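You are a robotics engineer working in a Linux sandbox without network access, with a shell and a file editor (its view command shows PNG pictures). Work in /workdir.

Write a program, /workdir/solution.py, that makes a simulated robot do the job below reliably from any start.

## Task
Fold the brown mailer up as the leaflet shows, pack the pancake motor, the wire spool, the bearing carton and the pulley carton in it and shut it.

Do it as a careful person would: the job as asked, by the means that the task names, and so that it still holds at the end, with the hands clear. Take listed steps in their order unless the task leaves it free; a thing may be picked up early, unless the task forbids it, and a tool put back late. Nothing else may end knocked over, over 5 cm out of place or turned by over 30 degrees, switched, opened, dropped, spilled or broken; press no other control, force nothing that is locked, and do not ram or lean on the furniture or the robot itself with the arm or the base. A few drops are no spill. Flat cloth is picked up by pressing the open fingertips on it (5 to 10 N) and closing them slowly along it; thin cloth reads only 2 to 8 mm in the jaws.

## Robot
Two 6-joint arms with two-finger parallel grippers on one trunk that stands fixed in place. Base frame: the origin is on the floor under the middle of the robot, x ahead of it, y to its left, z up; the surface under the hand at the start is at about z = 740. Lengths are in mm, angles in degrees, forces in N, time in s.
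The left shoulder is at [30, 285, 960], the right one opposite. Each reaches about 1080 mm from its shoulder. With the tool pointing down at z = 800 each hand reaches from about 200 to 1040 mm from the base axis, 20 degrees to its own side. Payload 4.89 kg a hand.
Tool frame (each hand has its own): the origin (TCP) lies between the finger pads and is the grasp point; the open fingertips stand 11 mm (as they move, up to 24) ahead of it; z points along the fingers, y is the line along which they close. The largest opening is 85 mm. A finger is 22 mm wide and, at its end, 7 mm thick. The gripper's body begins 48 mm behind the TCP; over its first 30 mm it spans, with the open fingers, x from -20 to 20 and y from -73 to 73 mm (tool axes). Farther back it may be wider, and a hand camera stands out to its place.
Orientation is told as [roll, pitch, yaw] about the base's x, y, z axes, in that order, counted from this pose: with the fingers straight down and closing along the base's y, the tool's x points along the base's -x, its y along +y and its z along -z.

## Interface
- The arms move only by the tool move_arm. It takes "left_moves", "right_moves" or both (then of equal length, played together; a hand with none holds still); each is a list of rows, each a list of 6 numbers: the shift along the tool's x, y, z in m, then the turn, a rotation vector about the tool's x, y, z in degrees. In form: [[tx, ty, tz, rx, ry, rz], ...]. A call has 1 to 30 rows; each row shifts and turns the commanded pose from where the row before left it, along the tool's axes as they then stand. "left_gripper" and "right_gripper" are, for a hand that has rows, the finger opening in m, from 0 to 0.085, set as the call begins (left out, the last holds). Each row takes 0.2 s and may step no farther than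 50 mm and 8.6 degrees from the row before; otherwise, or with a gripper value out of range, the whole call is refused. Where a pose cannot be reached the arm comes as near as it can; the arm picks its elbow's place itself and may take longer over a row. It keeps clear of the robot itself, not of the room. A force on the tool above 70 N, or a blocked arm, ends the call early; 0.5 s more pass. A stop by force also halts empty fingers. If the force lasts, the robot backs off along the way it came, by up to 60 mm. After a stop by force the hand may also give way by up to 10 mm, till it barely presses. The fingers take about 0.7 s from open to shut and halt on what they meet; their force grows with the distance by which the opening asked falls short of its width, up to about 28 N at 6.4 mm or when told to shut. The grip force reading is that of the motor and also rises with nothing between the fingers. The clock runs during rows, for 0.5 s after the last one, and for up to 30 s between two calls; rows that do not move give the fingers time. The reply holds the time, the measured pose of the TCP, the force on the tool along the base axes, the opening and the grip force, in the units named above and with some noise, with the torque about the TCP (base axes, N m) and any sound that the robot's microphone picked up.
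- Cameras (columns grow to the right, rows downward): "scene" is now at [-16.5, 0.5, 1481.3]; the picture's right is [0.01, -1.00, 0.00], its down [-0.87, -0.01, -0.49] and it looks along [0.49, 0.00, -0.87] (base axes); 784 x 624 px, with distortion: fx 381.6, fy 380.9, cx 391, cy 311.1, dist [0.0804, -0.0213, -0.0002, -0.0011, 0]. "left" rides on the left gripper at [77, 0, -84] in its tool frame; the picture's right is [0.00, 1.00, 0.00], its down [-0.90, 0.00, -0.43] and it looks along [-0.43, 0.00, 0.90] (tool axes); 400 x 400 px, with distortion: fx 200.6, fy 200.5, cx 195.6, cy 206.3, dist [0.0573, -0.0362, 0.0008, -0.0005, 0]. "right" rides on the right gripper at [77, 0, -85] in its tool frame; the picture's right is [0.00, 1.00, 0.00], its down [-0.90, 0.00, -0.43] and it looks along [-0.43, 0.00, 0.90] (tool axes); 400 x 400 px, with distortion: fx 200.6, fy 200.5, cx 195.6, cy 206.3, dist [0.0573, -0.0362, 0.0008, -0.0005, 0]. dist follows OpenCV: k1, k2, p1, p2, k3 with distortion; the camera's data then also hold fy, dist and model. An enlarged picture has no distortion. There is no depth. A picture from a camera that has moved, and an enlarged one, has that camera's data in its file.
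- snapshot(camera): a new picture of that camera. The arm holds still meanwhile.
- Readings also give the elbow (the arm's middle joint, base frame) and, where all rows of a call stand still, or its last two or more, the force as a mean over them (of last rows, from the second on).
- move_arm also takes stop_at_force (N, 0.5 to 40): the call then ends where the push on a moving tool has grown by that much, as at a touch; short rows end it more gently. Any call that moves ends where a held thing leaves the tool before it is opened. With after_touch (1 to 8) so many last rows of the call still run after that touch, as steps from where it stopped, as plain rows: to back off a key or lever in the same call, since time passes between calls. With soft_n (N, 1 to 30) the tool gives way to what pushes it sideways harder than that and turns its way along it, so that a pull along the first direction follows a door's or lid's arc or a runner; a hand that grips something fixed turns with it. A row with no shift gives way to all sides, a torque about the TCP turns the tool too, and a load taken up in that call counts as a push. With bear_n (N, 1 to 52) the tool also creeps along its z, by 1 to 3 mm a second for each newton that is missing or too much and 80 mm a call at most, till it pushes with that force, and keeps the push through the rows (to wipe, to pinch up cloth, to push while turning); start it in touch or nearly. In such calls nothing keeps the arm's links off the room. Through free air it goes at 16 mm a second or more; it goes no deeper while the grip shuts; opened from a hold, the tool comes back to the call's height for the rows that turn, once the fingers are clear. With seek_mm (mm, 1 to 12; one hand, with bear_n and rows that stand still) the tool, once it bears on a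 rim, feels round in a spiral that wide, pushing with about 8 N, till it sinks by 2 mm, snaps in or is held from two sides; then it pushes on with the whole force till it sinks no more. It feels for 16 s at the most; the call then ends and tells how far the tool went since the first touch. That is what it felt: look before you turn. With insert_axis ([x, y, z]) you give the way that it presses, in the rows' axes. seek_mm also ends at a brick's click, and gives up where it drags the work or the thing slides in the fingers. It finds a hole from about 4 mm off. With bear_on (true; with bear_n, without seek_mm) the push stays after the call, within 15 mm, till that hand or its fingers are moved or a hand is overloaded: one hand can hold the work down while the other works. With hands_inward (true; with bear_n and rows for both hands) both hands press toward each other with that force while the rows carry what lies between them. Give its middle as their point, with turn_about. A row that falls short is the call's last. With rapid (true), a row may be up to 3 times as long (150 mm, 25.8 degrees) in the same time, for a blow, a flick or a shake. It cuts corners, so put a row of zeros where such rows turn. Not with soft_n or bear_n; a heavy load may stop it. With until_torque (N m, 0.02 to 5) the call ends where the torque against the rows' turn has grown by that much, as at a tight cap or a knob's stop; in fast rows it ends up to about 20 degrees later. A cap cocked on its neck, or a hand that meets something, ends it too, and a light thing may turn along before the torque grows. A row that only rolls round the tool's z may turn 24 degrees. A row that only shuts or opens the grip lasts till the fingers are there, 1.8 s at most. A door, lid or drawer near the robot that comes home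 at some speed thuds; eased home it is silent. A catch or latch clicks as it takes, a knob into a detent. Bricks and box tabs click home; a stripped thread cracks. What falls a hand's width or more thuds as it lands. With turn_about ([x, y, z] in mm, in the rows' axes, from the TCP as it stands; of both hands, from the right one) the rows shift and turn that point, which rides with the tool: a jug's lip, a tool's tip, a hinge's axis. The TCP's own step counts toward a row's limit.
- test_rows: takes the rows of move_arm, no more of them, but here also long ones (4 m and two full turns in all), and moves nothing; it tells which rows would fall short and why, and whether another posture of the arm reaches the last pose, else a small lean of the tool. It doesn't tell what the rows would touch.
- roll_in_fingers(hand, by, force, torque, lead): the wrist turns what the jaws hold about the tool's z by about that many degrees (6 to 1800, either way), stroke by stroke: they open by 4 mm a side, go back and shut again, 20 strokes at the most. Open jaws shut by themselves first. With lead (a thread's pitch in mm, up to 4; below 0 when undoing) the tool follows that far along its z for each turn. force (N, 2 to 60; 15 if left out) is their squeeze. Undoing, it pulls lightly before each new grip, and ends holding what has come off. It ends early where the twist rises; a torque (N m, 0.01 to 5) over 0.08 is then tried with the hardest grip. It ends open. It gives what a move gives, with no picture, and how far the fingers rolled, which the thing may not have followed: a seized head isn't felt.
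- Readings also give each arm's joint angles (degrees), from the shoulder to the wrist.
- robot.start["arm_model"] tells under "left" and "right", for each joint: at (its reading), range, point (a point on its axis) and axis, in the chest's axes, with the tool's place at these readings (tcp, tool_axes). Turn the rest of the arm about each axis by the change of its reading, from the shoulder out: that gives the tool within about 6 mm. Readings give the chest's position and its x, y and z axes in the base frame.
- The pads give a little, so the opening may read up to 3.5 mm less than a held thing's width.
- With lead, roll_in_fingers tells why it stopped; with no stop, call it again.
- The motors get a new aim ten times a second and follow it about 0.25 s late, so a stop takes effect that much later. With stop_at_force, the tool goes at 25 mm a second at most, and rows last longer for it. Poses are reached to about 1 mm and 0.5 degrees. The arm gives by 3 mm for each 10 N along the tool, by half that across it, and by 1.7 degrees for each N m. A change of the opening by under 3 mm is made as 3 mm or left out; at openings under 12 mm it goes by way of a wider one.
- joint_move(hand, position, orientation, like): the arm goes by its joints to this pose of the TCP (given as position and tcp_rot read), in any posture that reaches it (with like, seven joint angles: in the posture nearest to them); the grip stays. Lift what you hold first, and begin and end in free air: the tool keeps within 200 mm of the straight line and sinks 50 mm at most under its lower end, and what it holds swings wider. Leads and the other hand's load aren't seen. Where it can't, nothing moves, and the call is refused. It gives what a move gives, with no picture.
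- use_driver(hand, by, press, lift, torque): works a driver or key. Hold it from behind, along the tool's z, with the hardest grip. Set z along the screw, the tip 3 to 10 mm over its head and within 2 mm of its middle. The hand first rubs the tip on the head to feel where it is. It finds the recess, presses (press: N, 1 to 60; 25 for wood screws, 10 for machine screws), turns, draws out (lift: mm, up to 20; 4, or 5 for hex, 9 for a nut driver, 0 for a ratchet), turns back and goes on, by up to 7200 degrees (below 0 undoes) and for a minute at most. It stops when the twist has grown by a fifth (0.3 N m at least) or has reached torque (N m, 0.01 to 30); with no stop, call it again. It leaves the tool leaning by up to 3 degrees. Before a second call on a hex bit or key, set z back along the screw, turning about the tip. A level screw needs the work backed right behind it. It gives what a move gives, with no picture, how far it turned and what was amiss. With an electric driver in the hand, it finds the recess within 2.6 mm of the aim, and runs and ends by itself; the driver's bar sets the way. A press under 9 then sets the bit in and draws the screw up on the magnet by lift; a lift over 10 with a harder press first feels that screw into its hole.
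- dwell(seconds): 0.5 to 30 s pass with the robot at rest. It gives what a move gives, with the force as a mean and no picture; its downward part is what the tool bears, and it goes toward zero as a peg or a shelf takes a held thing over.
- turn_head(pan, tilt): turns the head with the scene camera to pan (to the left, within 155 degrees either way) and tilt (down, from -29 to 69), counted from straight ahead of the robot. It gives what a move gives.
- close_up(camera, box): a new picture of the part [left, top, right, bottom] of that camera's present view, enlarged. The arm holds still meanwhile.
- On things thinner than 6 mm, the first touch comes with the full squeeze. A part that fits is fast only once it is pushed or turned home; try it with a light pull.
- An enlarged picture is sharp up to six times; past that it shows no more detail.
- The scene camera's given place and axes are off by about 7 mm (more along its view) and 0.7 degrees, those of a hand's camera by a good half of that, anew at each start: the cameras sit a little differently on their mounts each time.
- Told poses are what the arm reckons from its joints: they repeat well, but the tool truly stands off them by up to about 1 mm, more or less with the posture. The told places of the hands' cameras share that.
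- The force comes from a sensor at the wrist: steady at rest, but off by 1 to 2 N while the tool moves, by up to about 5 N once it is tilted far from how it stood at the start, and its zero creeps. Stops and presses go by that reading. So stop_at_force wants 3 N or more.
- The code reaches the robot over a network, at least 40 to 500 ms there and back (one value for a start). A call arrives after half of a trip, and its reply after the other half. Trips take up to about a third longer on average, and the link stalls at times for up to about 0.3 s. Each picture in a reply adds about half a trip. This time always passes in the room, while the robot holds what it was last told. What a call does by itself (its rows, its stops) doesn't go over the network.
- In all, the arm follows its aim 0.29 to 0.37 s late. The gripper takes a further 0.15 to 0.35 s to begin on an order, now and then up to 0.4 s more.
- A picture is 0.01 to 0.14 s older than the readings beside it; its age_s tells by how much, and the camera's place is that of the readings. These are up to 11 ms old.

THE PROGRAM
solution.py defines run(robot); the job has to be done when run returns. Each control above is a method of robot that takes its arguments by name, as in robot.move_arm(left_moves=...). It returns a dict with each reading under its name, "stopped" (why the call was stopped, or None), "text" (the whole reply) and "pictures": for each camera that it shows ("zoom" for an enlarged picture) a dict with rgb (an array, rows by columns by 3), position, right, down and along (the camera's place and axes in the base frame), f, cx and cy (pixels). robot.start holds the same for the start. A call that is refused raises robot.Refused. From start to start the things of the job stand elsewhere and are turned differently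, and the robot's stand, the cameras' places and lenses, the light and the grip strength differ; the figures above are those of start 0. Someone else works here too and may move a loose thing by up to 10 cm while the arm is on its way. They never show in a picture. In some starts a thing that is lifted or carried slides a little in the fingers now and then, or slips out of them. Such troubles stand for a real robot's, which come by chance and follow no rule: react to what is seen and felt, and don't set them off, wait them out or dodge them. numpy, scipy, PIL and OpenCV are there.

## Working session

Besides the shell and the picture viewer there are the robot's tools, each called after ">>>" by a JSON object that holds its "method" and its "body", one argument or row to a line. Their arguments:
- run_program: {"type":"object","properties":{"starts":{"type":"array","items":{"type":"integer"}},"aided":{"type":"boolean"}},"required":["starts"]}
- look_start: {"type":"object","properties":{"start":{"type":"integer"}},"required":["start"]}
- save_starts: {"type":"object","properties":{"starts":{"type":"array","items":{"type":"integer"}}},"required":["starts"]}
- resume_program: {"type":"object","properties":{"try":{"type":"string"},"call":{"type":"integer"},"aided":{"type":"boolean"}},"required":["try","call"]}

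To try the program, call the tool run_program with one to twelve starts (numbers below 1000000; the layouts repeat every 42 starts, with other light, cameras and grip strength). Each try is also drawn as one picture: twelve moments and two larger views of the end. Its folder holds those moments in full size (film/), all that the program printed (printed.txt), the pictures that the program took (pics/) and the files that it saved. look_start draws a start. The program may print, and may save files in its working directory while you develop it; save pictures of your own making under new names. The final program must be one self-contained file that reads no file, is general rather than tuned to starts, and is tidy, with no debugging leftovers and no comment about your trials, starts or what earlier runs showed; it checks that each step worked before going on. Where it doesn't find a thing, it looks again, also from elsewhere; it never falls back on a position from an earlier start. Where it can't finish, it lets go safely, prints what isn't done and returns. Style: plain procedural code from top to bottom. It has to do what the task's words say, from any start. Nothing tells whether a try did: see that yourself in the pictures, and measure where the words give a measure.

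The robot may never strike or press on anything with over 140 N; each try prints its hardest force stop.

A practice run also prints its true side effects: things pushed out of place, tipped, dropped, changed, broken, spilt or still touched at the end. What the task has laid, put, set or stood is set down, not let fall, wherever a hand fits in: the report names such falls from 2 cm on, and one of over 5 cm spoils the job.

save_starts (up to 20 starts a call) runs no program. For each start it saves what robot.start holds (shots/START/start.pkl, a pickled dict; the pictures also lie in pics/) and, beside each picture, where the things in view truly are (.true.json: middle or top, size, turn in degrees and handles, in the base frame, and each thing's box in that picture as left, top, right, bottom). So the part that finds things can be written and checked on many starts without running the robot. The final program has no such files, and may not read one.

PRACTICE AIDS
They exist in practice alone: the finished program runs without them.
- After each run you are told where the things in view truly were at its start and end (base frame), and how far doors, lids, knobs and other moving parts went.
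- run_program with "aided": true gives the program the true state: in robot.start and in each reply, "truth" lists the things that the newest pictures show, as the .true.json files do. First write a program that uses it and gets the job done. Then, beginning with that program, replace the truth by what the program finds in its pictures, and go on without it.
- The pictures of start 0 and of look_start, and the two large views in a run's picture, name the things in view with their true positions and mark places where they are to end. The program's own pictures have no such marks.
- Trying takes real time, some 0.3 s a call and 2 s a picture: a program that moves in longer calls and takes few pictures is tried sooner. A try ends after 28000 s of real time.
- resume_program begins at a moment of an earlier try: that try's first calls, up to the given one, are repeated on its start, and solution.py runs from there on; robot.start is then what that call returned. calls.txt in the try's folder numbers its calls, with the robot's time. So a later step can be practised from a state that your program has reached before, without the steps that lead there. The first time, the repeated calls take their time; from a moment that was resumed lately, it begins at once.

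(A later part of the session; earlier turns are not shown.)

>>> {"method": "run_program", "body": {
  "starts": [12,5,7,19],
  "aided": true
}}

```text
start 12: the program ran to its end; ended at 456 s after 212 calls; force stops 0; side effects: none; picture: runs/033_start12/film.png
truly, at the start (base frame, mm): brown mailer middle [330.0, 216.0, 741.0], turned -65.0 degrees; pancake motor middle [379.0, -123.0, 764.0], turned -68.0 degrees; brown mailer inside top [334.0, 218.0, 743.0], turned -65.0 degrees; wire spool middle [408.0, -194.0, 758.0], turned -68.0 degrees; bearing carton middle [302.0, -156.0, 758.0], turned -68.0 degrees; pulley carton middle [331.0, -226.0, 759.0], turned -68.0 degrees; brown mailer right lid wing middle [528.0, 195.0, 741.0], turned to 0.0 degrees (shut 90.0, open 0.0); brown mailer right back ear middle [455.0, 148.0, 741.0], turned to 0.0 degrees (shut 90.0, open 0.0); mailer leaflet middle [754.0, 180.0, 873.0], turned -89.0 degrees; brown mailer lid middle [484.0, 288.0, 741.0], turned to -0.0 degrees (shut 90.0, open 0.0); brown mailer back wall middle [408.0, 252.0, 741.0], turned to -0.0 degrees (shut 90.0, open 0.0); brown mailer tuck flap middle [556.0, 322.0, 741.0], turned to -0.0 degrees (shut 90.0, open 0.0); brown mailer right outer wall middle [382.0, 105.0, 741.0], turned to -0.0 degrees (shut 90.0, open 0.0); brown mailer right wall top middle [396.0, 76.0, 741.0], turned to 0.0 degrees (shut 90.0, open 0.0); brown mailer right inner wall middle [410.0, 47.0, 741.0], turned to 0.0 degrees (shut 90.0, open 0.0); brown mailer left lid wing middle [441.0, 382.0, 741.0], turned to 0.0 degrees (shut 90.0, open 0.0)
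truly, at the end (base frame, mm): brown mailer middle [459.0, 207.0, 741.0], turned -91.0 degrees; pancake motor middle [379.0, -123.0, 764.0], turned -68.0 degrees; brown mailer inside top [463.0, 207.0, 743.0], turned -91.0 degrees; wire spool middle [408.0, -194.0, 758.0], turned -68.0 degrees; bearing carton middle [302.0, -156.0, 758.0], turned -68.0 degrees; pulley carton middle [331.0, -226.0, 759.0], turned -68.0 degrees; brown mailer left lid wing middle [546.0, 309.0, 849.0], turned to 0.2 degrees (shut 90.0, open 0.0); spares board middle [355.0, -175.0, 744.0], turned -68.0 degrees; brown mailer left inner wall middle [461.0, 393.0, 743.0], turned to -0.0 degrees (shut 90.0, open 0.0); brown mailer left wall top middle [461.0, 362.0, 742.0], turned to -0.0 degrees (shut 90.0, open 0.0); brown mailer right wall top middle [458.0, 78.0, 791.0], turned to 46.3 degrees (shut 90.0, open 0.0); brown mailer left front ear middle [428.0, 298.0, 770.0], turned to 88.7 degrees (shut 90.0, open 0.0); brown mailer right lid wing middle [544.0, 103.0, 849.0], turned to -0.7 degrees (shut 90.0, open 0.0); brown mailer left back ear middle [494.0, 297.0, 771.0], turned to 88.1 degrees (shut 90.0, open 0.0); brown mailer left outer wall middle [461.0, 329.0, 742.0], turned to 0.8 degrees (shut 90.0, open 0.0); brown mailer right inner wall middle [458.0, 106.0, 802.0], turned to 66.3 degrees (shut 90.0, open 0.0)
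truly, parts that move: brown mailer right lid wing turns from 90 (shut) to 0 (open) degrees: 0 at the start, -0.8 to 0.8 on the way, -0.7 at the end; brown mailer right back ear turns from 90 (shut) to 0 (open) degrees: 0 at the start, -74.6 to 154.8 on the way, 91.9 at the end; brown mailer lid turns from 90 (shut) to 0 (open) degrees: -0 at the start, -49.6 to 30.7 on the way, -22.6 at the end; brown mailer back wall turns from 90 (shut) to 0 (open) degrees: -0 at the start, -0 to 161.3 on the way, 86.1 at the end; brown mailer tuck flap turns from 90 (shut) to 0 (open) degrees: -0 at the start, -8.8 to 89.8 on the way, 6.7 at the end; brown mailer right outer wall turns from 90 (shut) to 0 (open) degrees: -0 at the start, -0.1 to 90.5 on the way, 53.7 at the end; brown mailer right wall top turns from 90 (shut) to 0 (open) degrees: 0 at the start, 0 to 92.5 on the way, 46.3 at the end; brown mailer right inner wall turns from 90 (shut) to 0 (open) degrees: 0 at the start, 0 to 112.4 on the way, 66.3 at the end
Trying to roll the right side wall in: the tabs did not click in.
Trying to roll the right side wall in: the side wall did not stay up.
Trying to roll the right side wall in: the side wall did not stay up.
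Not done: roll the right side wall in; raise the left side wall; roll the left side wall in; pack the wire spool; pack the bearing carton; pack the pancake motor; pack the pulley carton; fold the left wing in; fold the right wing in; fold the tuck flap; lower the lid; tuck the lid in.

start 5: the program ran to its end; ended at 132 s after 83 calls; force stops 0; side effects: none; picture: runs/033_start5/film.png
truly, at the start (base frame, mm): brown mailer middle [308.0, 211.0, 741.0], turned -94.0 degrees; pancake motor middle [451.0, -177.0, 764.0], turned -109.0 degrees; brown mailer inside top [312.0, 211.0, 743.0], turned -94.0 degrees; wire spool middle [426.0, -249.0, 758.0], turned -109.0 degrees; bearing carton middle [371.0, -149.0, 758.0], turned -109.0 degrees; pulley carton middle [346.0, -221.0, 759.0], turned -109.0 degrees; spares board middle [399.0, -199.0, 744.0], turned -109.0 degrees; mailer leaflet middle [742.0, 199.0, 873.0], turned -79.0 degrees; brown mailer tuck flap middle [557.0, 193.0, 741.0], turned to -0.0 degrees (shut 90.0, open 0.0); brown mailer right lid wing middle [470.0, 96.0, 741.0], turned to 0.0 degrees (shut 90.0, open 0.0); brown mailer lid middle [477.0, 199.0, 741.0], turned to -0.0 degrees (shut 90.0, open 0.0); brown mailer back wall middle [393.0, 205.0, 741.0], turned to -0.0 degrees (shut 90.0, open 0.0); brown mailer right back ear middle [384.0, 91.0, 741.0], turned to 0.0 degrees (shut 90.0, open 0.0); brown mailer left lid wing middle [485.0, 302.0, 741.0], turned to 0.0 degrees (shut 90.0, open 0.0); brown mailer left back ear middle [400.0, 320.0, 741.0], turned to 0.0 degrees (shut 90.0, open 0.0); brown mailer right inner wall middle [295.0, 25.0, 741.0], turned to 0.0 degrees (shut 90.0, open 0.0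)
truly, at the end (base frame, mm): brown mailer middle [309.0, 211.0, 742.0], turned -94.0 degrees; pancake motor middle [451.0, -177.0, 764.0], turned -109.0 degrees; brown mailer inside top [313.0, 211.0, 743.0], turned -94.0 degrees; wire spool middle [426.0, -249.0, 758.0], turned -109.0 degrees; bearing carton middle [371.0, -149.0, 758.0], turned -109.0 degrees; pulley carton middle [346.0, -221.0, 759.0], turned -109.0 degrees; spares board middle [399.0, -199.0, 744.0], turned -109.0 degrees; brown mailer left inner wall middle [322.0, 397.0, 742.0], turned to -0.0 degrees (shut 90.0, open 0.0); brown mailer left back ear middle [401.0, 320.0, 742.0], turned to 0.0 degrees (shut 90.0, open 0.0); brown mailer left wall top middle [320.0, 366.0, 742.0], turned to -0.0 degrees (shut 90.0, open 0.0); brown mailer left lid wing middle [486.0, 302.0, 742.0], turned to 0.0 degrees (shut 90.0, open 0.0); brown mailer left outer wall middle [318.0, 333.0, 742.0], turned to 0.1 degrees (shut 90.0, open 0.0); brown mailer right inner wall middle [295.0, 25.0, 742.0], turned to -0.0 degrees (shut 90.0, open 0.0); brown mailer right back ear middle [384.0, 91.0, 742.0], turned to 0.0 degrees (shut 90.0, open 0.0); brown mailer right lid wing middle [471.0, 96.0, 742.0], turned to -0.0 degrees (shut 90.0, open 0.0); brown mailer right wall top middle [298.0, 57.0, 742.0], turned to -0.0 degrees (shut 90.0, open 0.0)
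truly, parts that move: brown mailer tuck flap turns from 90 (shut) to 0 (open) degrees: -0 at the start, -0 to -0 on the way, -0 at the end; brown mailer right lid wing turns from 90 (shut) to 0 (open) degrees: 0 at the start, 0 to 0 on the way, -0 at the end; brown mailer lid turns from 90 (shut) to 0 (open) degrees: -0 at the start, -0 to -0 on the way, -0 at the end; brown mailer back wall turns from 90 (shut) to 0 (open) degrees: -0 at the start, -0 to -0 on the way, 0 at the end; brown mailer right back ear turns from 90 (shut) to 0 (open) degrees: 0 at the start, 0 to 0 on the way, 0 at the end; brown mailer left lid wing turns from 90 (shut) to 0 (open) degrees: 0 at the start, 0 to 0 on the way, 0 at the end; brown mailer left back ear turns from 90 (shut) to 0 (open) degrees: 0 at the start, 0 to 0 on the way, 0 at the end; brown mailer right inner wall turns from 90 (shut) to 0 (open) degrees: 0 at the start, 0 to 0 on the way, -0 at the end
Trying to fold the front wall up: a hand met something.
Trying to fold the front wall up: a hand met something.
Trying to fold the front wall up: a hand met something.
Not done: fold the front wall up; make room behind the mailer; fold the back wall up; make room in front of the mailer; fold the left ears in; fold the right ears in; raise the right side wall; roll the right side wall in; raise the left side wall; roll the left side wall in; pack the wire spool; pack the bearing carton; pack the pancake motor; pack the pulley carton; fold the left wing in; fold the right wing in; fold the tuck flap; lower the lid; tuck the lid in.

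start 7: the program ran to its end; ended at 523 s after 229 calls; force stops 2, the hardest at 83 N; side effects: none; picture: runs/033_start7/film.png
truly, at the start (base frame, mm): brown mailer middle [385.0, 189.0, 741.0], turned -75.0 degrees; pancake motor middle [417.0, -171.0, 764.0], turned -125.0 degrees; brown mailer inside top [389.0, 190.0, 743.0], turned -75.0 degrees; wire spool middle [374.0, -234.0, 758.0], turned -125.0 degrees; bearing carton middle [348.0, -123.0, 758.0], turned -125.0 degrees; pulley carton middle [305.0, -186.0, 759.0], turned -125.0 degrees; brown mailer right lid wing middle [577.0, 134.0, 741.0], turned to 0.0 degrees (shut 90.0, open 0.0); brown mailer lid middle [549.0, 234.0, 741.0], turned to -0.0 degrees (shut 90.0, open 0.0); mailer leaflet middle [773.0, 155.0, 873.0], turned -88.0 degrees; brown mailer back wall middle [468.0, 212.0, 741.0], turned to -0.0 degrees (shut 90.0, open 0.0); brown mailer right back ear middle [497.0, 100.0, 741.0], turned to 0.0 degrees (shut 90.0, open 0.0); brown mailer tuck flap middle [626.0, 255.0, 741.0], turned to -0.0 degrees (shut 90.0, open 0.0); brown mailer right outer wall middle [417.0, 71.0, 741.0], turned to -0.0 degrees (shut 90.0, open 0.0); brown mailer left lid wing middle [522.0, 334.0, 741.0], turned to 0.0 degrees (shut 90.0, open 0.0); brown mailer right wall top middle [426.0, 40.0, 741.0], turned to 0.0 degrees (shut 90.0, open 0.0); brown mailer left back ear middle [436.0, 322.0, 741.0], turned to 0.0 degrees (shut 90.0, open 0.0)
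truly, at the end (base frame, mm): brown mailer middle [462.0, 206.0, 741.0], turned -91.0 degrees; pancake motor middle [417.0, -171.0, 764.0], turned -125.0 degrees; brown mailer inside top [466.0, 206.0, 743.0], turned -91.0 degrees; wire spool middle [374.0, -234.0, 758.0], turned -125.0 degrees; bearing carton middle [348.0, -123.0, 758.0], turned -125.0 degrees; pulley carton middle [305.0, -186.0, 759.0], turned -125.0 degrees; brown mailer left lid wing middle [552.0, 307.0, 849.0], turned to 0.5 degrees (shut 90.0, open 0.0); brown mailer left inner wall middle [466.0, 392.0, 743.0], turned to -0.1 degrees (shut 90.0, open 0.0); spares board middle [361.0, -178.0, 744.0], turned -125.0 degrees; brown mailer left wall top middle [465.0, 360.0, 742.0], turned to -0.1 degrees (shut 90.0, open 0.0); brown mailer left front ear middle [431.0, 296.0, 770.0], turned to 91.4 degrees (shut 90.0, open 0.0); brown mailer left back ear middle [498.0, 296.0, 771.0], turned to 87.7 degrees (shut 90.0, open 0.0); brown mailer left outer wall middle [465.0, 328.0, 742.0], turned to 0.8 degrees (shut 90.0, open 0.0); brown mailer right wall top middle [460.0, 75.0, 790.0], turned to 40.6 degrees (shut 90.0, open 0.0); brown mailer right lid wing middle [548.0, 101.0, 849.0], turned to 1.1 degrees (shut 90.0, open 0.0); brown mailer right inner wall middle [460.0, 102.0, 803.0], turned to 68.8 degrees (shut 90.0, open 0.0)
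truly, parts that move: brown mailer right lid wing turns from 90 (shut) to 0 (open) degrees: 0 at the start, -1.3 to 1.3 on the way, 1.1 at the end; brown mailer lid turns from 90 (shut) to 0 (open) degrees: -0 at the start, -48.7 to 36.8 on the way, -22.4 at the end; brown mailer back wall turns from 90 (shut) to 0 (open) degrees: -0 at the start, -0 to 151.9 on the way, 84.4 at the end; brown mailer right back ear turns from 90 (shut) to 0 (open) degrees: 0 at the start, -41.6 to 147.6 on the way, 91.4 at the end; brown mailer tuck flap turns from 90 (shut) to 0 (open) degrees: -0 at the start, -11 to 89.9 on the way, 4.8 at the end; brown mailer right outer wall turns from 90 (shut) to 0 (open) degrees: -0 at the start, -0.1 to 90.7 on the way, 51.9 at the end; brown mailer left lid wing turns from 90 (shut) to 0 (open) degrees: 0 at the start, 0 to 0.6 on the way, 0.5 at the end; brown mailer right wall top turns from 90 (shut) to 0 (open) degrees: 0 at the start, -0.1 to 73.8 on the way, 40.6 at the end
Trying to fold the back wall up: a hand met something.
Trying to roll the right side wall in: the side wall did not stay up.
Trying to roll the right side wall in: a hand met something.
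Trying to roll the right side wall in: the side wall did not stay up.
Not done: roll the right side wall in; raise the left side wall; roll the left side wall in; pack the wire spool; pack the bearing carton; pack the pancake motor; pack the pulley carton; fold the left wing in; fold the right wing in; fold the tuck flap; lower the lid; tuck the lid in.

start 19: the program ran to its end; ended at 483 s after 249 calls; force stops 1, the hardest at 83 N; side effects: none; picture: runs/033_start19/film.png
truly, at the start (base frame, mm): brown mailer middle [360.0, 179.0, 741.0], turned -113.0 degrees; pancake motor middle [395.0, -147.0, 764.0], turned -78.0 degrees; brown mailer inside top [363.0, 178.0, 743.0], turned -113.0 degrees; wire spool middle [411.0, -221.0, 758.0], turned -78.0 degrees; bearing carton middle [313.0, -164.0, 758.0], turned -78.0 degrees; pulley carton middle [328.0, -239.0, 759.0], turned -78.0 degrees; mailer leaflet middle [753.0, 180.0, 873.0], turned -99.0 degrees; brown mailer lid middle [515.0, 113.0, 741.0], turned to -0.0 degrees (shut 90.0, open 0.0); brown mailer tuck flap middle [589.0, 81.0, 741.0], turned to -0.0 degrees (shut 90.0, open 0.0); brown mailer left lid wing middle [557.0, 207.0, 741.0], turned to 0.0 degrees (shut 90.0, open 0.0); brown mailer back wall middle [438.0, 146.0, 741.0], turned to -0.0 degrees (shut 90.0, open 0.0); brown mailer right lid wing middle [476.0, 17.0, 741.0], turned to 0.0 degrees (shut 90.0, open 0.0); brown mailer left back ear middle [482.0, 252.0, 741.0], turned to 0.0 degrees (shut 90.0, open 0.0); brown mailer right back ear middle [392.0, 41.0, 741.0], turned to 0.0 degrees (shut 90.0, open 0.0); brown mailer left outer wall middle [408.0, 292.0, 741.0], turned to -0.0 degrees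 (shut 90.0, open 0.0); brown mailer left wall top middle [421.0, 322.0, 741.0], turned to 0.0 degrees (shut 90.0, open 0.0)
truly, at the end (base frame, mm): brown mailer middle [353.0, 196.0, 793.0], turned -69.0 degrees; pancake motor middle [395.0, -147.0, 764.0], turned -78.0 degrees; brown mailer inside top [356.0, 197.0, 790.0], turned -69.0 degrees; wire spool middle [411.0, -221.0, 758.0], turned -78.0 degrees; bearing carton middle [313.0, -164.0, 758.0], turned -78.0 degrees; pulley carton middle [328.0, -239.0, 759.0], turned -78.0 degrees; brown mailer left front ear middle [332.0, 285.0, 836.0], turned to 88.8 degrees (shut 90.0, open 0.0); brown mailer left inner wall middle [287.0, 371.0, 795.0], turned to 0.6 degrees (shut 90.0, open 0.0); brown mailer left lid wing middle [440.0, 341.0, 750.0], turned to 0.3 degrees (shut 90.0, open 0.0); spares board middle [362.0, -193.0, 744.0], turned -78.0 degrees; brown mailer left wall top middle [297.0, 341.0, 794.0], turned to 0.8 degrees (shut 90.0, open 0.0); brown mailer left outer wall middle [308.0, 310.0, 794.0], turned to 1.3 degrees (shut 90.0, open 0.0); brown mailer left back ear middle [359.0, 296.0, 773.0], turned to 87.8 degrees (shut 90.0, open 0.0); brown mailer right wall top middle [442.0, 93.0, 812.0], turned to 42.3 degrees (shut 90.0, open 0.0); brown mailer right front ear middle [398.0, 117.0, 835.0], turned to 88.2 degrees (shut 90.0, open 0.0); brown mailer right outer wall middle [413.0, 100.0, 802.0], turned to 52.0 degrees (shut 90.0, open 0.0)
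truly, parts that move: brown mailer lid turns from 90 (shut) to 0 (open) degrees: -0 at the start, -49 to 34 on the way, -22.7 at the end; brown mailer tuck flap turns from 90 (shut) to 0 (open) degrees: -0 at the start, -10.1 to 89.7 on the way, 6.3 at the end; brown mailer left lid wing turns from 90 (shut) to 0 (open) degrees: 0 at the start, 0 to 0.3 on the way, 0.3 at the end; brown mailer back wall turns from 90 (shut) to 0 (open) degrees: -0 at the start, -0.1 to 161.1 on the way, 81.8 at the end; brown mailer right lid wing turns from 90 (shut) to 0 (open) degrees: 0 at the start, -0.8 to 0.8 on the way, -0.7 at the end; brown mailer left back ear turns from 90 (shut) to 0 (open) degrees: 0 at the start, -74 to 149.9 on the way, 87.8 at the end; brown mailer right back ear turns from 90 (shut) to 0 (open) degrees: 0 at the start, -74 to 153.5 on the way, 86.6 at the end; brown mailer left outer wall turns from 90 (shut) to 0 (open) degrees: -0 at the start, -0 to 2 on the way, 1.3 at the end
Trying to fold the front wall up: the front wall did not stay up.
Trying to fold the back wall up: the fingers missed the card.
Trying to roll the right side wall in: a hand met something.
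Trying to see how the mailer stands: the mailer was not where it should be.
Trying to roll the right side wall in: the mailer was not where it should be.
Trying to see how the mailer stands: the mailer was not where it should be.
Trying to roll the right side wall in: the mailer was not where it should be.
Not done: roll the right side wall in; raise the left side wall; roll the left side wall in; pack the wire spool; pack the bearing carton; pack the pancake motor; pack the pulley carton; fold the left wing in; fold the right wing in; fold the tuck flap; lower the lid; tuck the lid in.
```

```bash
cd /workdir; for s in 12 5 7 19; do echo START $s; grep -v 'look#.*q\(0.9\|1.0\)' runs/033_start$s/log.txt | sed 's/  */ /g' | cut -c1-190 | head -44; done
```

```text
START 12
== find 0
 fix [ 3.2 1.9 -9.5 0.4 -0.2 0.1] [-0.6 3.7 -0.8 0.4 -0.1 0.1]
== front 29
== near 82
 look#12 q0.87 d[ 0.6 -0.7 0.1] err[-0.4 0.3 0.1] front=96/90 LFE=-44/-44 RFE=-48/-44
== back 96
== far 186
== earsL 200
 !! 228.7 ["left hand out of reach, approached as far as the arm can: row 6 (row 6: the arm would meet the robot's body; short by 18.0 mm and 0.0 degrees)"]
== earsR 243
== sideR 292
== rollR 321
 FAIL the tabs did not click in ['roll_side:699']
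== let 344
== see 353
 look#25 q0.85 d[-1. 1.6 0.2] err[-0.1 0.3 -0.3] front=75/88 back=84 lid=-21/-23 tuck=5/7 RO=50/52
== rollR 361
 look#26 q0.86 d[ 0.7 -1. 0.1] err[ 0.6 -0.7 -0.2] front=88/88 back=84 lid=-22/-23 tuck=5/7
 look#27 q0.84 d[ 0.9 -2.3 -0.1] err[ 0.6 -1.9 -0.3] front=87/88 back=85/86 lid=-23 tuck=5 RO=54
 FAIL the side wall did not stay up ['roll_side:698', 'verify:430']
== let 395
== see 404
 look#29 q0.83 d[-0.5 0.8 0. ] err[ 0.1 -2.2 -0.3] front=86/88 back=84 lid=-24/-23 tuck=5/7 RO=54/52
== rollR 413
 look#31 q0.75 d[ 0.7 1. -0.5] err[1.4 1.5 0.2] front=87/88 back=86/86 lid=-23 tuck=5 RO=50
 FAIL the side wall did not stay up ['roll_side:698', 'verify:430']
== let 448
START 5
== find 0
 fix [-6.2 5.3 2.3 0.1 0.3 0.2] [ 0.2 -0.9 -0.7 -0. -0.2 -0.1]
== front 26
 !! 41.6 ["right hand out of reach, approached as far as the arm can: row 3 (row 3: the arm would meet the robot's body; short by 15.0 mm and 0.0 degrees)"]
 !! 42.8 ["right hand out of reach, approached as far as the arm can: row 2 (row 2: the arm would meet the robot's body; short by 3.0 mm and 0.0 degrees)"]
 !! 45.2 ["right hand out of reach, approached as far as the arm can: row 1 (row 1: the arm would meet the robot's body; short by 6.0 mm and 0.0 degrees)"]
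 !! 51.0 ["right hand out of reach, approached as far as the arm can: row 3 (row 3: the arm would meet the robot's body; short by 13.0 mm and 0.0 degrees)", "stopped in row 3 (right hand): t
 FAIL a hand met something ['fold_front:516', 'go:174']
== let 51
== see 58
== front 65
 look#12 q0.83 d[5.7 0.2 0.2] err[ 5.3 1.2 -0. ]
 !! 79.1 ["right hand out of reach, approached as far as the arm can: row 3 (row 3: the arm would meet the robot's body; short by 16.0 mm and 0.0 degrees)"]
 !! 80.3 ["right hand out of reach, approached as far as the arm can: row 2 (row 2: the arm would meet the robot's body; short by 3.0 mm and 0.0 degrees)"]
 !! 82.6 ["right hand out of reach, approached as far as the arm can: row 1 (row 1: the arm would meet the robot's body; short by 6.0 mm and 0.0 degrees)"]
 !! 88.5 ["right hand out of reach, approached as far as the arm can: row 3 (row 3: the arm would meet the robot's body; short by 11.0 mm and 0.0 degrees)", "stopped in row 3 (right hand): t
 FAIL a hand met something ['fold_front:516', 'go:174']
== let 88
== see 95
== front 103
 look#16 q0.83 d[5.3 0.1 0.2] err[ 4.3 1. -0.1]
 !! 116.4 ["right hand out of reach, approached as far as the arm can: row 3 (row 3: the arm would meet the robot's body; short by 16.0 mm and 0.0 degrees)"]
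 !! 117.6 ["right hand out of reach, approached as far as the arm can: row 2 (row 2: the arm would meet the robot's body; short by 3.0 mm and 0.0 degrees)"]
 !! 120.0 ["right hand out of reach, approached as far as the arm can: row 1 (row 1: the arm would meet the robot's body; short by 6.0 mm and 0.0 degrees)"]
 !! 125.8 ["right hand out of reach, approached as far as the arm can: row 3 (row 3: the arm would meet the robot's body; short by 11.0 mm and 0.0 degrees)", "stopped in row 3 (right hand): 
 FAIL a hand met something ['fold_front:516', 'go:174']
== let 126
START 7
== find 0
 fix [ 2. 2.6 1. -0.3 -0.1 -0. ] [ 4.8 3.9 -2.5 -0.4 0. 0.2]
== front 31
== near 86
== back 101
 !! 176.2 ['stopped in row 3 (right hand): the force on the tool passed its limit at 70 N (the readings are from after the stop); the commanded pose is now the me']
 FAIL a hand met something ['fold_back:584', 'go:174']
== let 176
== see 185
 look#16 q0.77 d[-25.8 6.8 4. ] err[-1.6 0.3 0.2] front=88/90 back=72/76 LFE=-43 RFE=-41/-43
== back 194
 look#17 q0.71 d[ 1.1 -1.1 0.1] err[-0.5 -0.8 0.3] front=87/90 LFE=-39/-43 RFE=-41/-43
== far 237
 look#19 q0.76 d[-2. -0.2 0.5] err[-2.5 0.6 0.5] front=91/90 back=85/86 lid=-25/-22 tuck=5/5 LFE=-35/-39 LBE=-32 RFE=-43/-43 RBE=-18/-18
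== earsL 253
 !! 281.6 ["left hand out of reach, approached as far as the arm can: row 6 (row 6: the arm would meet the robot's body; short by 5.0 mm and 0.0 degrees)"]
 look#22 q0.89 d[-1.6 1.3 -0.6] err[-3. 0.6 -0.4] front=91/83 back=77/78 lid=-29/-22 tuck=5 LFE=88/92 LBE=88 RFE=-44/-43 RBE=-19/-18
== earsR 296
== sideR 346
 look#25 q0.84 d[0.5 1.5 0.1] err[-0.7 0.5 0.2] front=88/88 back=79/80 lid=-24/-22 tuck=5 RO=50 RT=33/33 RI=11/10
== rollR 376
 !! 388.9 ['stopped in row 4 (right hand): the held thing left the tool; the commanded pose is now the measured one']
 !! 398.2 ['stopped in row 5 (right hand): the held thing left the tool; the commanded pose is now the measured one']
 look#26 q0.78 d[ 1.1 -7.6 -0.4] err[-0.6 -7.1 -0.2] front=86/87 back=79/84 lid=-25/-22 tuck=5 RO=50
 FAIL the side wall did not stay up ['roll_side:698', 'verify:430']
== let 403
== see 411
 look#28 q0.75 d[0.2 0.3 0.1] err[-1.4 -6.8 -0. ] front=86/87 back=86 lid=-18/-22 tuck=5/5 RO=50/42
== rollR 421
 look#29 q0.88 d[-0.9 5.8 -0.4] err[-2.3 -1. -0.5] front=88/87 back=83 lid=-21/-22 tuck=5/5
 !! 455.4 ['stopped in row 3 (right hand): the held thing left the tool; the commanded pose is now the measured one']
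 !! 457.1 ['stopped in row 1 (left hand): the force on the tool passed its limit at 83 N (the readings are from after the stop); the commanded pose is now the mea']
 FAIL a hand met something ['roll_side:694', 'go:177', 'go:174']
== let 457
== see 466
 look#31 q0.74 d[ 1.9 -5.9 -0. ] err[-0.5 -5.9 0.5] front=88/87 back=83 lid=-14/-22 tuck=5/5 RO=50
== rollR 475
 !! 498.7 ['stopped in row 3 (right hand): the held thing left the tool; the commanded pose is now the measured one']
 look#33 q0.82 d[2.3 0.3 0.1] err[-0.9 -0.7 0.2] front=89/87 back=84/84 lid=-20/-22 tuck=5 RO=50
 FAIL the side wall did not stay up ['roll_side:698', 'verify:430']
== let 515
START 19
== find 0
 fix [ 1.9 2. 4.7 0.1 -0.3 -0.1] [ 1.6 4.6 0.4 0.4 -0.4 -0.2]
== front 28
 look#10 q0.70 d[ 0.8 -0.3 0.3] err[ 0.7 0.4 -0.2] front=26/0 LFE=-36/0 RFE=-46/-0
 FAIL the front wall did not stay up ['fold_front:525', 'verify:430']
== let 75
== see 83
== front 92
== near 143
 look#17 q0.88 d[ 0.7 -1. -0.3] err[-0.3 -0. -0.3] front=95/90 LFE=-45/-44 RFE=-46/-44
== back 156
 FAIL the fingers missed the card ['fold_back:578', 'raise_lid:552', 'pinch:502']
== let 183
== see 188
 look#21 q0.89 d[-4.9 -2. -0.5] err[ 0.9 -0.7 0.3] front=88/90 back=0 LFE=-41/-44 RFE=-42/-44
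== back 196
== far 280
== earsL 294
 !! 321.8 ["left hand out of reach, approached as far as the arm can: row 6 (row 6: the arm would meet the robot's body; short by 18.0 mm and 0.0 degrees)"]
 look#28 q0.85 d[-0.9 2.3 -0.8] err[-1.2 2.2 -1. ] front=90/82 back=82/84 lid=-22/-22 tuck=5 LFE=88/90 LBE=88/88 RFE=-44/-43 RBE=-37/-38
== earsR 336
 look#30 q0.79 d[-1.2 -0.7 0.3] err[-0.1 -0.4 0.3] front=85/87 back=81/82 lid=-23/-22 tuck=5 RFE=88 RBE=88
== sideR 382
 look#31 q0.85 d[ 1.1 0.1 -0.8] err[-0. -0.3 -0.5] front=86/87 back=82/82 lid=-23/-22 tuck=5 RO=51 RT=30/31 RI=9/10
== rollR 411
 !! 420.7 ['stopped in row 3 (right hand): the held thing left the tool; the commanded pose is now the measured one']
 !! 421.9 ['stopped in row 1 (left hand): the force on the tool passed its limit at 83 N (the readings are from after the stop); the commanded pose is now the mea']
 FAIL a hand met something ['roll_side:689', 'go:177', 'go:174']
== let 422
== see 431
 look#33 q0.16 d[-11. 22.2 -11.4] err[ 94. 30.9 -32.9] front=79/86 back=80 lid=-23 tuck=5 RO=56/52 RT=20/42 RI=-1/44
 look#34 q0.19 d[-16.8 18.2 -8. ] err[ 88.2 26.9 -29.5] front=89/86 back=82 lid=-23 tuck=5 RO=55 RT=24/42 RI=2/44
 look#35 q0.19 d[-23.9 37. -37.5] err[ 81.1 45.7 -59. ] front=77/86 back=89 lid=-10/-23 tuck=19/6 RO=48 RT=24 RI=4
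 FAIL the mailer was not where it should be ['survey:960']
== rollR 440
 look#37 q0.22 d[-132.6 -37.8 20.1] err[-27.6 -29.1 -1.4] front=82/86 back=82/82 lid=-22/-23 tuck=5 RO=51/52 RT=30/42 RI=9/44
 look#38 q0.29 d[-133.8 -16. 22.5] err[-28.8 -7.3 1. ] front=104/86 back=82 lid=-23/-23 tuck=5 RO=52/52 RT=34/42 RI=13/44
 look#39 q0.23 d[-127.1 12.2 38.2] err[-22.1 20.9 16.7] front=90/86 back=76/82 lid=-35 tuck=1 RO=49/52 RT=27/42 RI=6/44
 FAIL the mailer was not where it should be ['roll_side:685', 'hold_base:604', 'hold:461']
== let 450
== see 457
 look#41 q0.16 d[-14.9 20.7 -8.8] err[ 90.1 29.4 -30.3] front=86/86 back=81 lid=-23 tuck=5 RO=55/52 RT=22/42 RI=0/44
 look#42 q0.17 d[-16.6 18.4 -8.6] err[ 88.4 27.1 -30.1] front=84/86 back=82 lid=-23 tuck=5 RO=57 RT=22/42 RI=0/44
 look#43 q0.14 d[-5.4 11.5 -1.1] err[ 99.6 20.2 -22.6] front=82/86 back=82 lid=-23/-23 tuck=5/6 RO=50 RT=31 RI=11
```

```bash
cd /workdir && for r in 031_start8 033_start12 033_start7 033_start19; do echo $r; grep ' rollR \| sideR ' runs/$r/moves.txt | sed 's/  */ /g; s/\[ /[/g' | grep -A9 -B2 -m1 rollR | cut -c1-260; done
```

```text
031_start8
276.2 sideR dwel |l[-46.1 -2.9 4.8] F[-1.9 -3.9 35.2] o0.0 |r[39.9 1.3 68.8] F[1.9 1.2 2.4] o50.4 RI=22 LFE=92 LBE=88 RT=56 front=87 RO=90 back=82 RBE=91 RFE=91 
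279.1 sideR move |l[-46.1 -2.8 4.8] F[-2.1 -3.6 34.4] o0.0 |r[156.6 1.2 142.8] F[-0.9 -2.6 -1.5] o49.9 LFE=92 LBE=88 front=87 back=82 RI=10 RT=29 lid=-21 
281.3 rollR move |l[-46.2 -1.7 4.8] F[-1.1 -3.9 35.4] o0.0 |r[164.4 0.5 62.5] F[-2. -3.2 -1.1] o40.0 LFE=92 RI=10 LBE=88 RT=29 front=87 back=82 RO=50 RFE=90 
283.6 rollR move |l[-46.2 -1.6 4.8] F[-1.4 -3.7 35.3] o0.0 |r[83.9 1.1 61.7] F[-0.6 -3.3 -0.9] o40.5 RT=36 RI=11 RO=90 LFE=92 LBE=88 RFE=90 RBE=90 front=87 back=82 
286.4 rollR move |l[-46.1 -1.6 4.8] F[-1.1 -3.5 35.7] o0.0 |r[74.5 1. 30.5] F[0. -0.9 1.8] o40.5 RI=49 RT=83 RO=90 RFE=90 RBE=90 LFE=92 LBE=88 front=87 back=83 
288.4 rollR move |l[-46.1 -1.6 4.5] F[-1.4 -3.4 35.2] o0.0 |r[81.1 1.2 16.4] F[2.4 0.4 1.9] o27.6 RI=67 RO=90 RT=90 RFE=90 RBE=90 LFE=92 LBE=88 front=87 back=84 
291.0 rollR move |l[-46. -1.5 4.6] F[-1. -2.9 35. ] o0.0 |r[90.2 1.1 21.7] F[1. -1.1 -7.2] o9.2 RI=110 RT=70 RO=90 RFE=90 RBE=90 LFE=92 LBE=88 front=87 back=84 
293.4 rollR move |l[-45.9 -1.5 4.5] F[-1. -2.6 35.1] o0.0 |r[90.5 0.8 22.1] F[0.3 0.1 -0.7] o29.9 RI=108 RT=71 RO=90 RFE=90 RBE=90 LFE=92 LBE=88 front=87 back=84 
294.5 rollR move |l[-45.9 -1.4 4.5] F[-0.9 -2.6 34.8] o0.0 |r[87.9 0.8 85.1] F[0.4 0. -0.5] o29.9 LFE=92 RT=71 LBE=88 front=87 RI=108 RO=90 back=84 RFE=90 RBE=90 
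295.8 rollR move |l[-45.9 -1.4 4.5] F[-1.2 -2.7 35.1] o0.0 |r[87.8 0.8 70.3] F[0.3 0.4 0.1] o0.0 RT=71 LFE=92 LBE=88 RI=108 RO=90 RFE=90 RBE=90 front=87 back=84 
298.4 rollR move |l[-45.9 -1.3 4.5] F[-1. -1.4 34.1] o0.0 |r[85.7 1. 59. ] F[1.1 -6. 23. ] o0.0 RT=94 LFE=92 LBE=88 RI=87 RO=90 RFE=90 RBE=90 front=88 back=87 ['heard: click, click']
299.9 rollR move |l[-45.9 -1.4 4.5] F[-1.4 -2.3 34.7] o0.0 |r[129.6 1.1 139.7] F[0.2 0.3 -0.4] o0.0 LFE=92 LBE=88 front=88 back=88 RT=93 lid=-21 
033_start12
318.2 sideR dwel |l[-53.1 -7.9 4.8] F[-2.3 -3.9 34.4] o0.0 |r[39.8 1.7 68.5] F[0.5 0.9 2.8] o50.0 RI=22 LFE=89 LBE=88 RT=58 front=88 RO=90 RBE=91 RFE=92 back=83 
321.4 sideR move |l[-53.1 -7.8 4.8] F[-2.6 -3.4 33.9] o0.0 |r[157. 1.1 142.9] F[1.3 -1.9 1.1] o49.6 LFE=89 LBE=88 front=88 RI=10 back=83 RT=31 
323.7 rollR move |l[-53. -8.2 4.7] F[-2.3 -3.8 34.4] o0.0 |r[164.5 1.6 62.8] F[1.3 -2.4 2.8] o39.7 LFE=89 LBE=88 RI=10 RT=31 front=88 RO=50 back=83 RBE=91 
326.4 rollR move |l[-52.9 -8.1 4.8] F[-2.3 -3. 33.5] o0.0 |r[83.8 1.8 62.7] F[2.7 -1.5 2.8] o39.9 RT=37 RI=11 LFE=89 RO=90 LBE=88 RBE=91 RFE=90 front=88 back=83 
329.4 rollR move |l[-52.9 -8.1 4.8] F[-2.3 -3.1 34.7] o0.0 |r[74.1 1.6 31.1] F[-0.3 -0.6 2.6] o39.9 RT=85 RI=48 RO=90 LFE=89 RBE=90 RFE=90 LBE=88 front=88 back=84 
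331.0 rollR move |l[-52.9 -8.1 4.8] F[-2.1 -3.1 33.8] o0.0 |r[80.5 1.8 17.5] F[0.3 -0.2 3. ] o27.3 RI=64 RO=90 RT=92 RBE=90 RFE=90 LFE=89 LBE=88 front=88 back=85 
333.2 rollR move |l[-53. -8.2 5. ] F[-2. -4.3 36. ] o0.0 |r[89.5 1.5 20.6] F[-5.8 0.8 -8.7] o9.2 RI=111 RO=90 RT=69 RBE=90 RFE=90 LFE=89 LBE=88 front=88 back=85 
336.5 rollR move |l[-52.9 -8.1 4.8] F[-1.8 -3.4 34.8] o0.0 |r[89.7 0.9 20.5] F[-0.9 0.1 -0.6] o30.0 RI=109 RO=90 RT=69 RBE=90 RFE=90 LFE=89 LBE=88 front=88 back=85 
337.9 rollR move |l[-52.9 -8.1 4.8] F[-2.1 -3.7 34.7] o0.0 |r[88.1 1.4 85.8] F[-0.1 -0.2 -0.6] o30.0 LFE=89 RT=69 LBE=88 RI=109 front=88 RO=90 RBE=90 RFE=90 
339.5 rollR move |l[-52.9 -8. 4.8] F[-1.9 -3.4 34.6] o0.0 |r[88.3 1.9 70.1] F[-0.2 0.2 0.2] o0.0 RT=69 LFE=89 LBE=88 RI=109 RO=90 RBE=90 RFE=90 front=88 
342.3 rollR move |l[-52.9 -8. 4.8] F[-2. -2.2 33.5] o0.0 |r[86.9 1.3 61.9] F[2.6 -6.1 28.3] o0.0 RT=69 LFE=89 RI=110 LBE=88 RO=90 RBE=90 RFE=90 front=88 back=85 
344.1 rollR move |l[-52.9 -8. 4.8] F[-2.3 -3. 34.5] o0.0 |r[130. 1.3 140.1] F[0.3 -0.4 0.5] o0.0 LFE=89 LBE=88 front=88 back=85 RT=70 
033_start7
372.4 sideR dwel |l[-46.7 -2.7 4.8] F[-1.9 -3.1 34.6] o0.0 |r[39.2 0.8 67.8] F[1.5 1.9 4.2] o50.8 RI=20 LFE=92 RT=60 LBE=88 front=88 RO=91 RFE=99 RBE=94 back=80 
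375.8 sideR move |l[-46.8 -2.6 4.8] F[-2.1 -3.1 34.2] o0.0 |r[156.2 0.8 141.3] F[0.4 1.3 -1.3] o50.4 LFE=92 LBE=88 front=88 back=80 RI=10 RT=33 lid=-22 
378.4 rollR move |l[-45.3 -3. 4.8] F[-1.5 -3. 34.8] o0.0 |r[164. -0. 60.9] F[1. 2.1 -0.1] o40.4 LFE=91 RI=10 RT=33 LBE=88 front=88 back=80 RO=51 RBE=87 
381.1 rollR move |l[-45.3 -3. 4.8] F[-1.9 -2.9 34.3] o0.0 |r[83.4 0.4 60.4] F[2. 0.8 0.1] o40.4 RT=41 RI=11 RO=90 LFE=91 RFE=93 RBE=91 LBE=88 front=88 back=80 
385.0 rollR move |l[-45.3 -3. 4.8] F[-2. -2.8 34.4] o0.0 |r[73.8 0.2 29.3] F[2.8 -0.5 4.3] o41.6 RI=60 RT=74 RO=90 RFE=93 RBE=95 LFE=91 LBE=88 front=88 back=81 
386.7 rollR move |l[-45.3 -3. 4.8] F[-1.8 -2.8 34.1] o0.0 |r[80.4 0.4 16.4] F[3.5 1.2 5.6] o28.8 RI=83 RO=90 RT=73 RFE=94 RBE=93 LFE=91 LBE=88 front=87 back=82 
388.9 rollR move |l[-45.4 -2.9 5.3] F[-0.3 -0.3 2.3] o0.0 |r[90.3 0.5 19.8] F[0.3 0.9 0.7] o9.2 RI=111 RO=90 RT=69 RFE=90 RBE=90 LFE=91 LBE=88 front=87 back=82 ['stopped in row 4 (right hand): the held thing left the tool; the commanded pose is now the measure
390.6 rollR move |l[-45.5 -2.8 4.4] F[-8.9 -16.4 65.1] o0.0 |r[90.4 0.2 19.7] F[-2.8 5.8 -8.5] o9.2 RI=111 RO=90 RT=69 RFE=90 RBE=90 LFE=91 LBE=88 front=87 back=82 
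392.9 rollR move |l[-45.4 -2.5 4.3] F[-9.7 -16.5 65.9] o0.0 |r[90.3 0.3 20.5] F[-0.7 0.9 1.6] o30.4 RI=99 RO=89 RT=65 RFE=89 RBE=89 LFE=91 LBE=88 front=87 back=82 
394.4 rollR move |l[-45.3 -2.3 4.3] F[-9.6 -16. 65.7] o0.0 |r[88.4 -0.9 85.9] F[0.3 0.4 0.3] o30.0 RI=62 LFE=91 LBE=88 RT=41 front=87 back=82 RFE=89 RBE=87 RO=52 
396.1 rollR move |l[-45.2 -2.2 4.3] F[-9.7 -15.2 65.5] o0.0 |r[90.1 -0.7 71.9] F[3.7 -0.6 5.8] o12.0 RI=55 LFE=91 LBE=88 RT=48 RFE=89 front=87 RBE=87 RO=47 back=82 
398.2 rollR move |l[-45.2 -1.8 5. ] F[-0.2 -3.9 7.4] o0.0 |r[86.7 0.2 63.6] F[0.1 -0.1 3.9] o0.0 RI=74 LFE=91 LBE=88 RFE=89 RBE=91 RT=48 RO=41 front=87 back=82 ['stopped in row 5 (right hand): the held thing left the tool; the commanded pose is now the measure
033_start19
408.2 sideR dwel |l[-52.7 -5.6 4.1] F[-2.3 -3.5 34.3] o0.0 |r[40.9 0.4 68.6] F[1.9 0.9 3.3] o50.8 RI=21 LFE=90 LBE=88 RT=57 front=87 RO=90 RFE=92 RBE=91 back=82 
411.3 sideR move |l[-52.7 -5.6 4.1] F[-2.1 -3.5 33.7] o0.0 |r[157.5 0.4 142.2] F[-1.7 -1.2 1.6] o50.5 LFE=90 LBE=88 front=87 RI=10 back=82 RT=31 
413.4 rollR move |l[-52.5 -7.5 4.1] F[-1.7 -3.7 33.3] o0.0 |r[165.2 0.1 62.4] F[-2.7 -1.1 2.8] o40.3 LFE=90 LBE=88 RI=10 RT=31 front=87 RO=50 back=82 RFE=88 RBE=90 
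415.8 rollR move |l[-52.5 -7.4 4.1] F[-1.9 -3.7 34.7] o0.0 |r[85.1 0.2 61.9] F[-0.6 -1.8 2.7] o40.3 RT=37 RI=11 LFE=90 RO=90 LBE=88 RFE=90 RBE=90 front=87 back=82 
418.7 rollR move |l[-52.5 -7.4 4.1] F[-2.1 -3. 34.2] o0.0 |r[74.7 -0.2 31.1] F[-0.8 0.8 2.7] o40.9 RI=63 RT=71 RO=90 LFE=90 RFE=90 RBE=90 LBE=88 front=87 back=82 
420.7 rollR move |l[-52.4 -7.4 4.7] F[-0.9 -1. 3.1] o0.0 |r[81. 0.4 15.6] F[0.4 -0.6 2.8] o26.7 RI=82 RO=90 RT=77 RFE=90 RBE=89 LFE=90 LBE=88 front=87 back=83 ['stopped in row 3 (right hand): the held thing left the tool; the commanded pose is now the measured
421.9 rollR move |l[-51.4 -4.6 4.7] F[1.9 -0.5 4.7] o0.0 |r[81.6 0.6 15.7] F[1. -0.6 2.9] o27.1 RI=81 RO=89 RT=77 RFE=89 RBE=89 LFE=90 LBE=88 front=87 back=83 ['stopped in row 1 (left hand): the force on the tool passed its limit at 83 N (the readings are from
443.3 rollR move |l[-55.5 -0.2 128.6] F[0.3 -0.1 -1.1] o0.0 |r[184. -0.6 148.9] F[-1.8 -0.9 2.2] o85.1 RT=42 front=86 RI=44 RFE=88 RO=52 LFE=89 lid=-23 LBE=88 back=82 
445.4 rollR move |l[-45.4 -1.4 124.4] F[0.3 0.3 0.2] o0.0 |r[183.7 -0.9 148.7] F[-2. -1.3 2.1] o85.1 RT=42 front=86 RI=44 RFE=88 RO=52 LFE=89 lid=-23 back=82 LBE=88 
447.5 rollR move |l[-45.3 -1.4 184.5] F[0. -0.1 -0.6] o0.0 |r[183.7 -0.9 148.7] F[-1.7 -1.2 2. ] o85.1 RT=42 RI=44 RFE=88 RO=52 front=86 LFE=89 RBE=87 lid=-23 LBE=88 
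449.7 rollR move |l[-45.1 -1.2 244.3] F[0.9 -0.2 -0.9] o0.0 |r[183.7 -0.9 148.7] F[-2. -1.3 2.3] o85.1 RT=42 RI=44 RFE=88 RO=52 RBE=87 front=86 LFE=89 back=82 LBE=88 
469.5 rollR move |l[-55.1 -1.4 129.2] F[-0. 0.3 0.1] o0.0 |r[184.2 -0.7 148.8] F[-2.2 -0.9 2.1] o85.1 RT=42 front=86 RI=44 RFE=88 RO=52 LFE=89 lid=-23 LBE=88 back=82 
```

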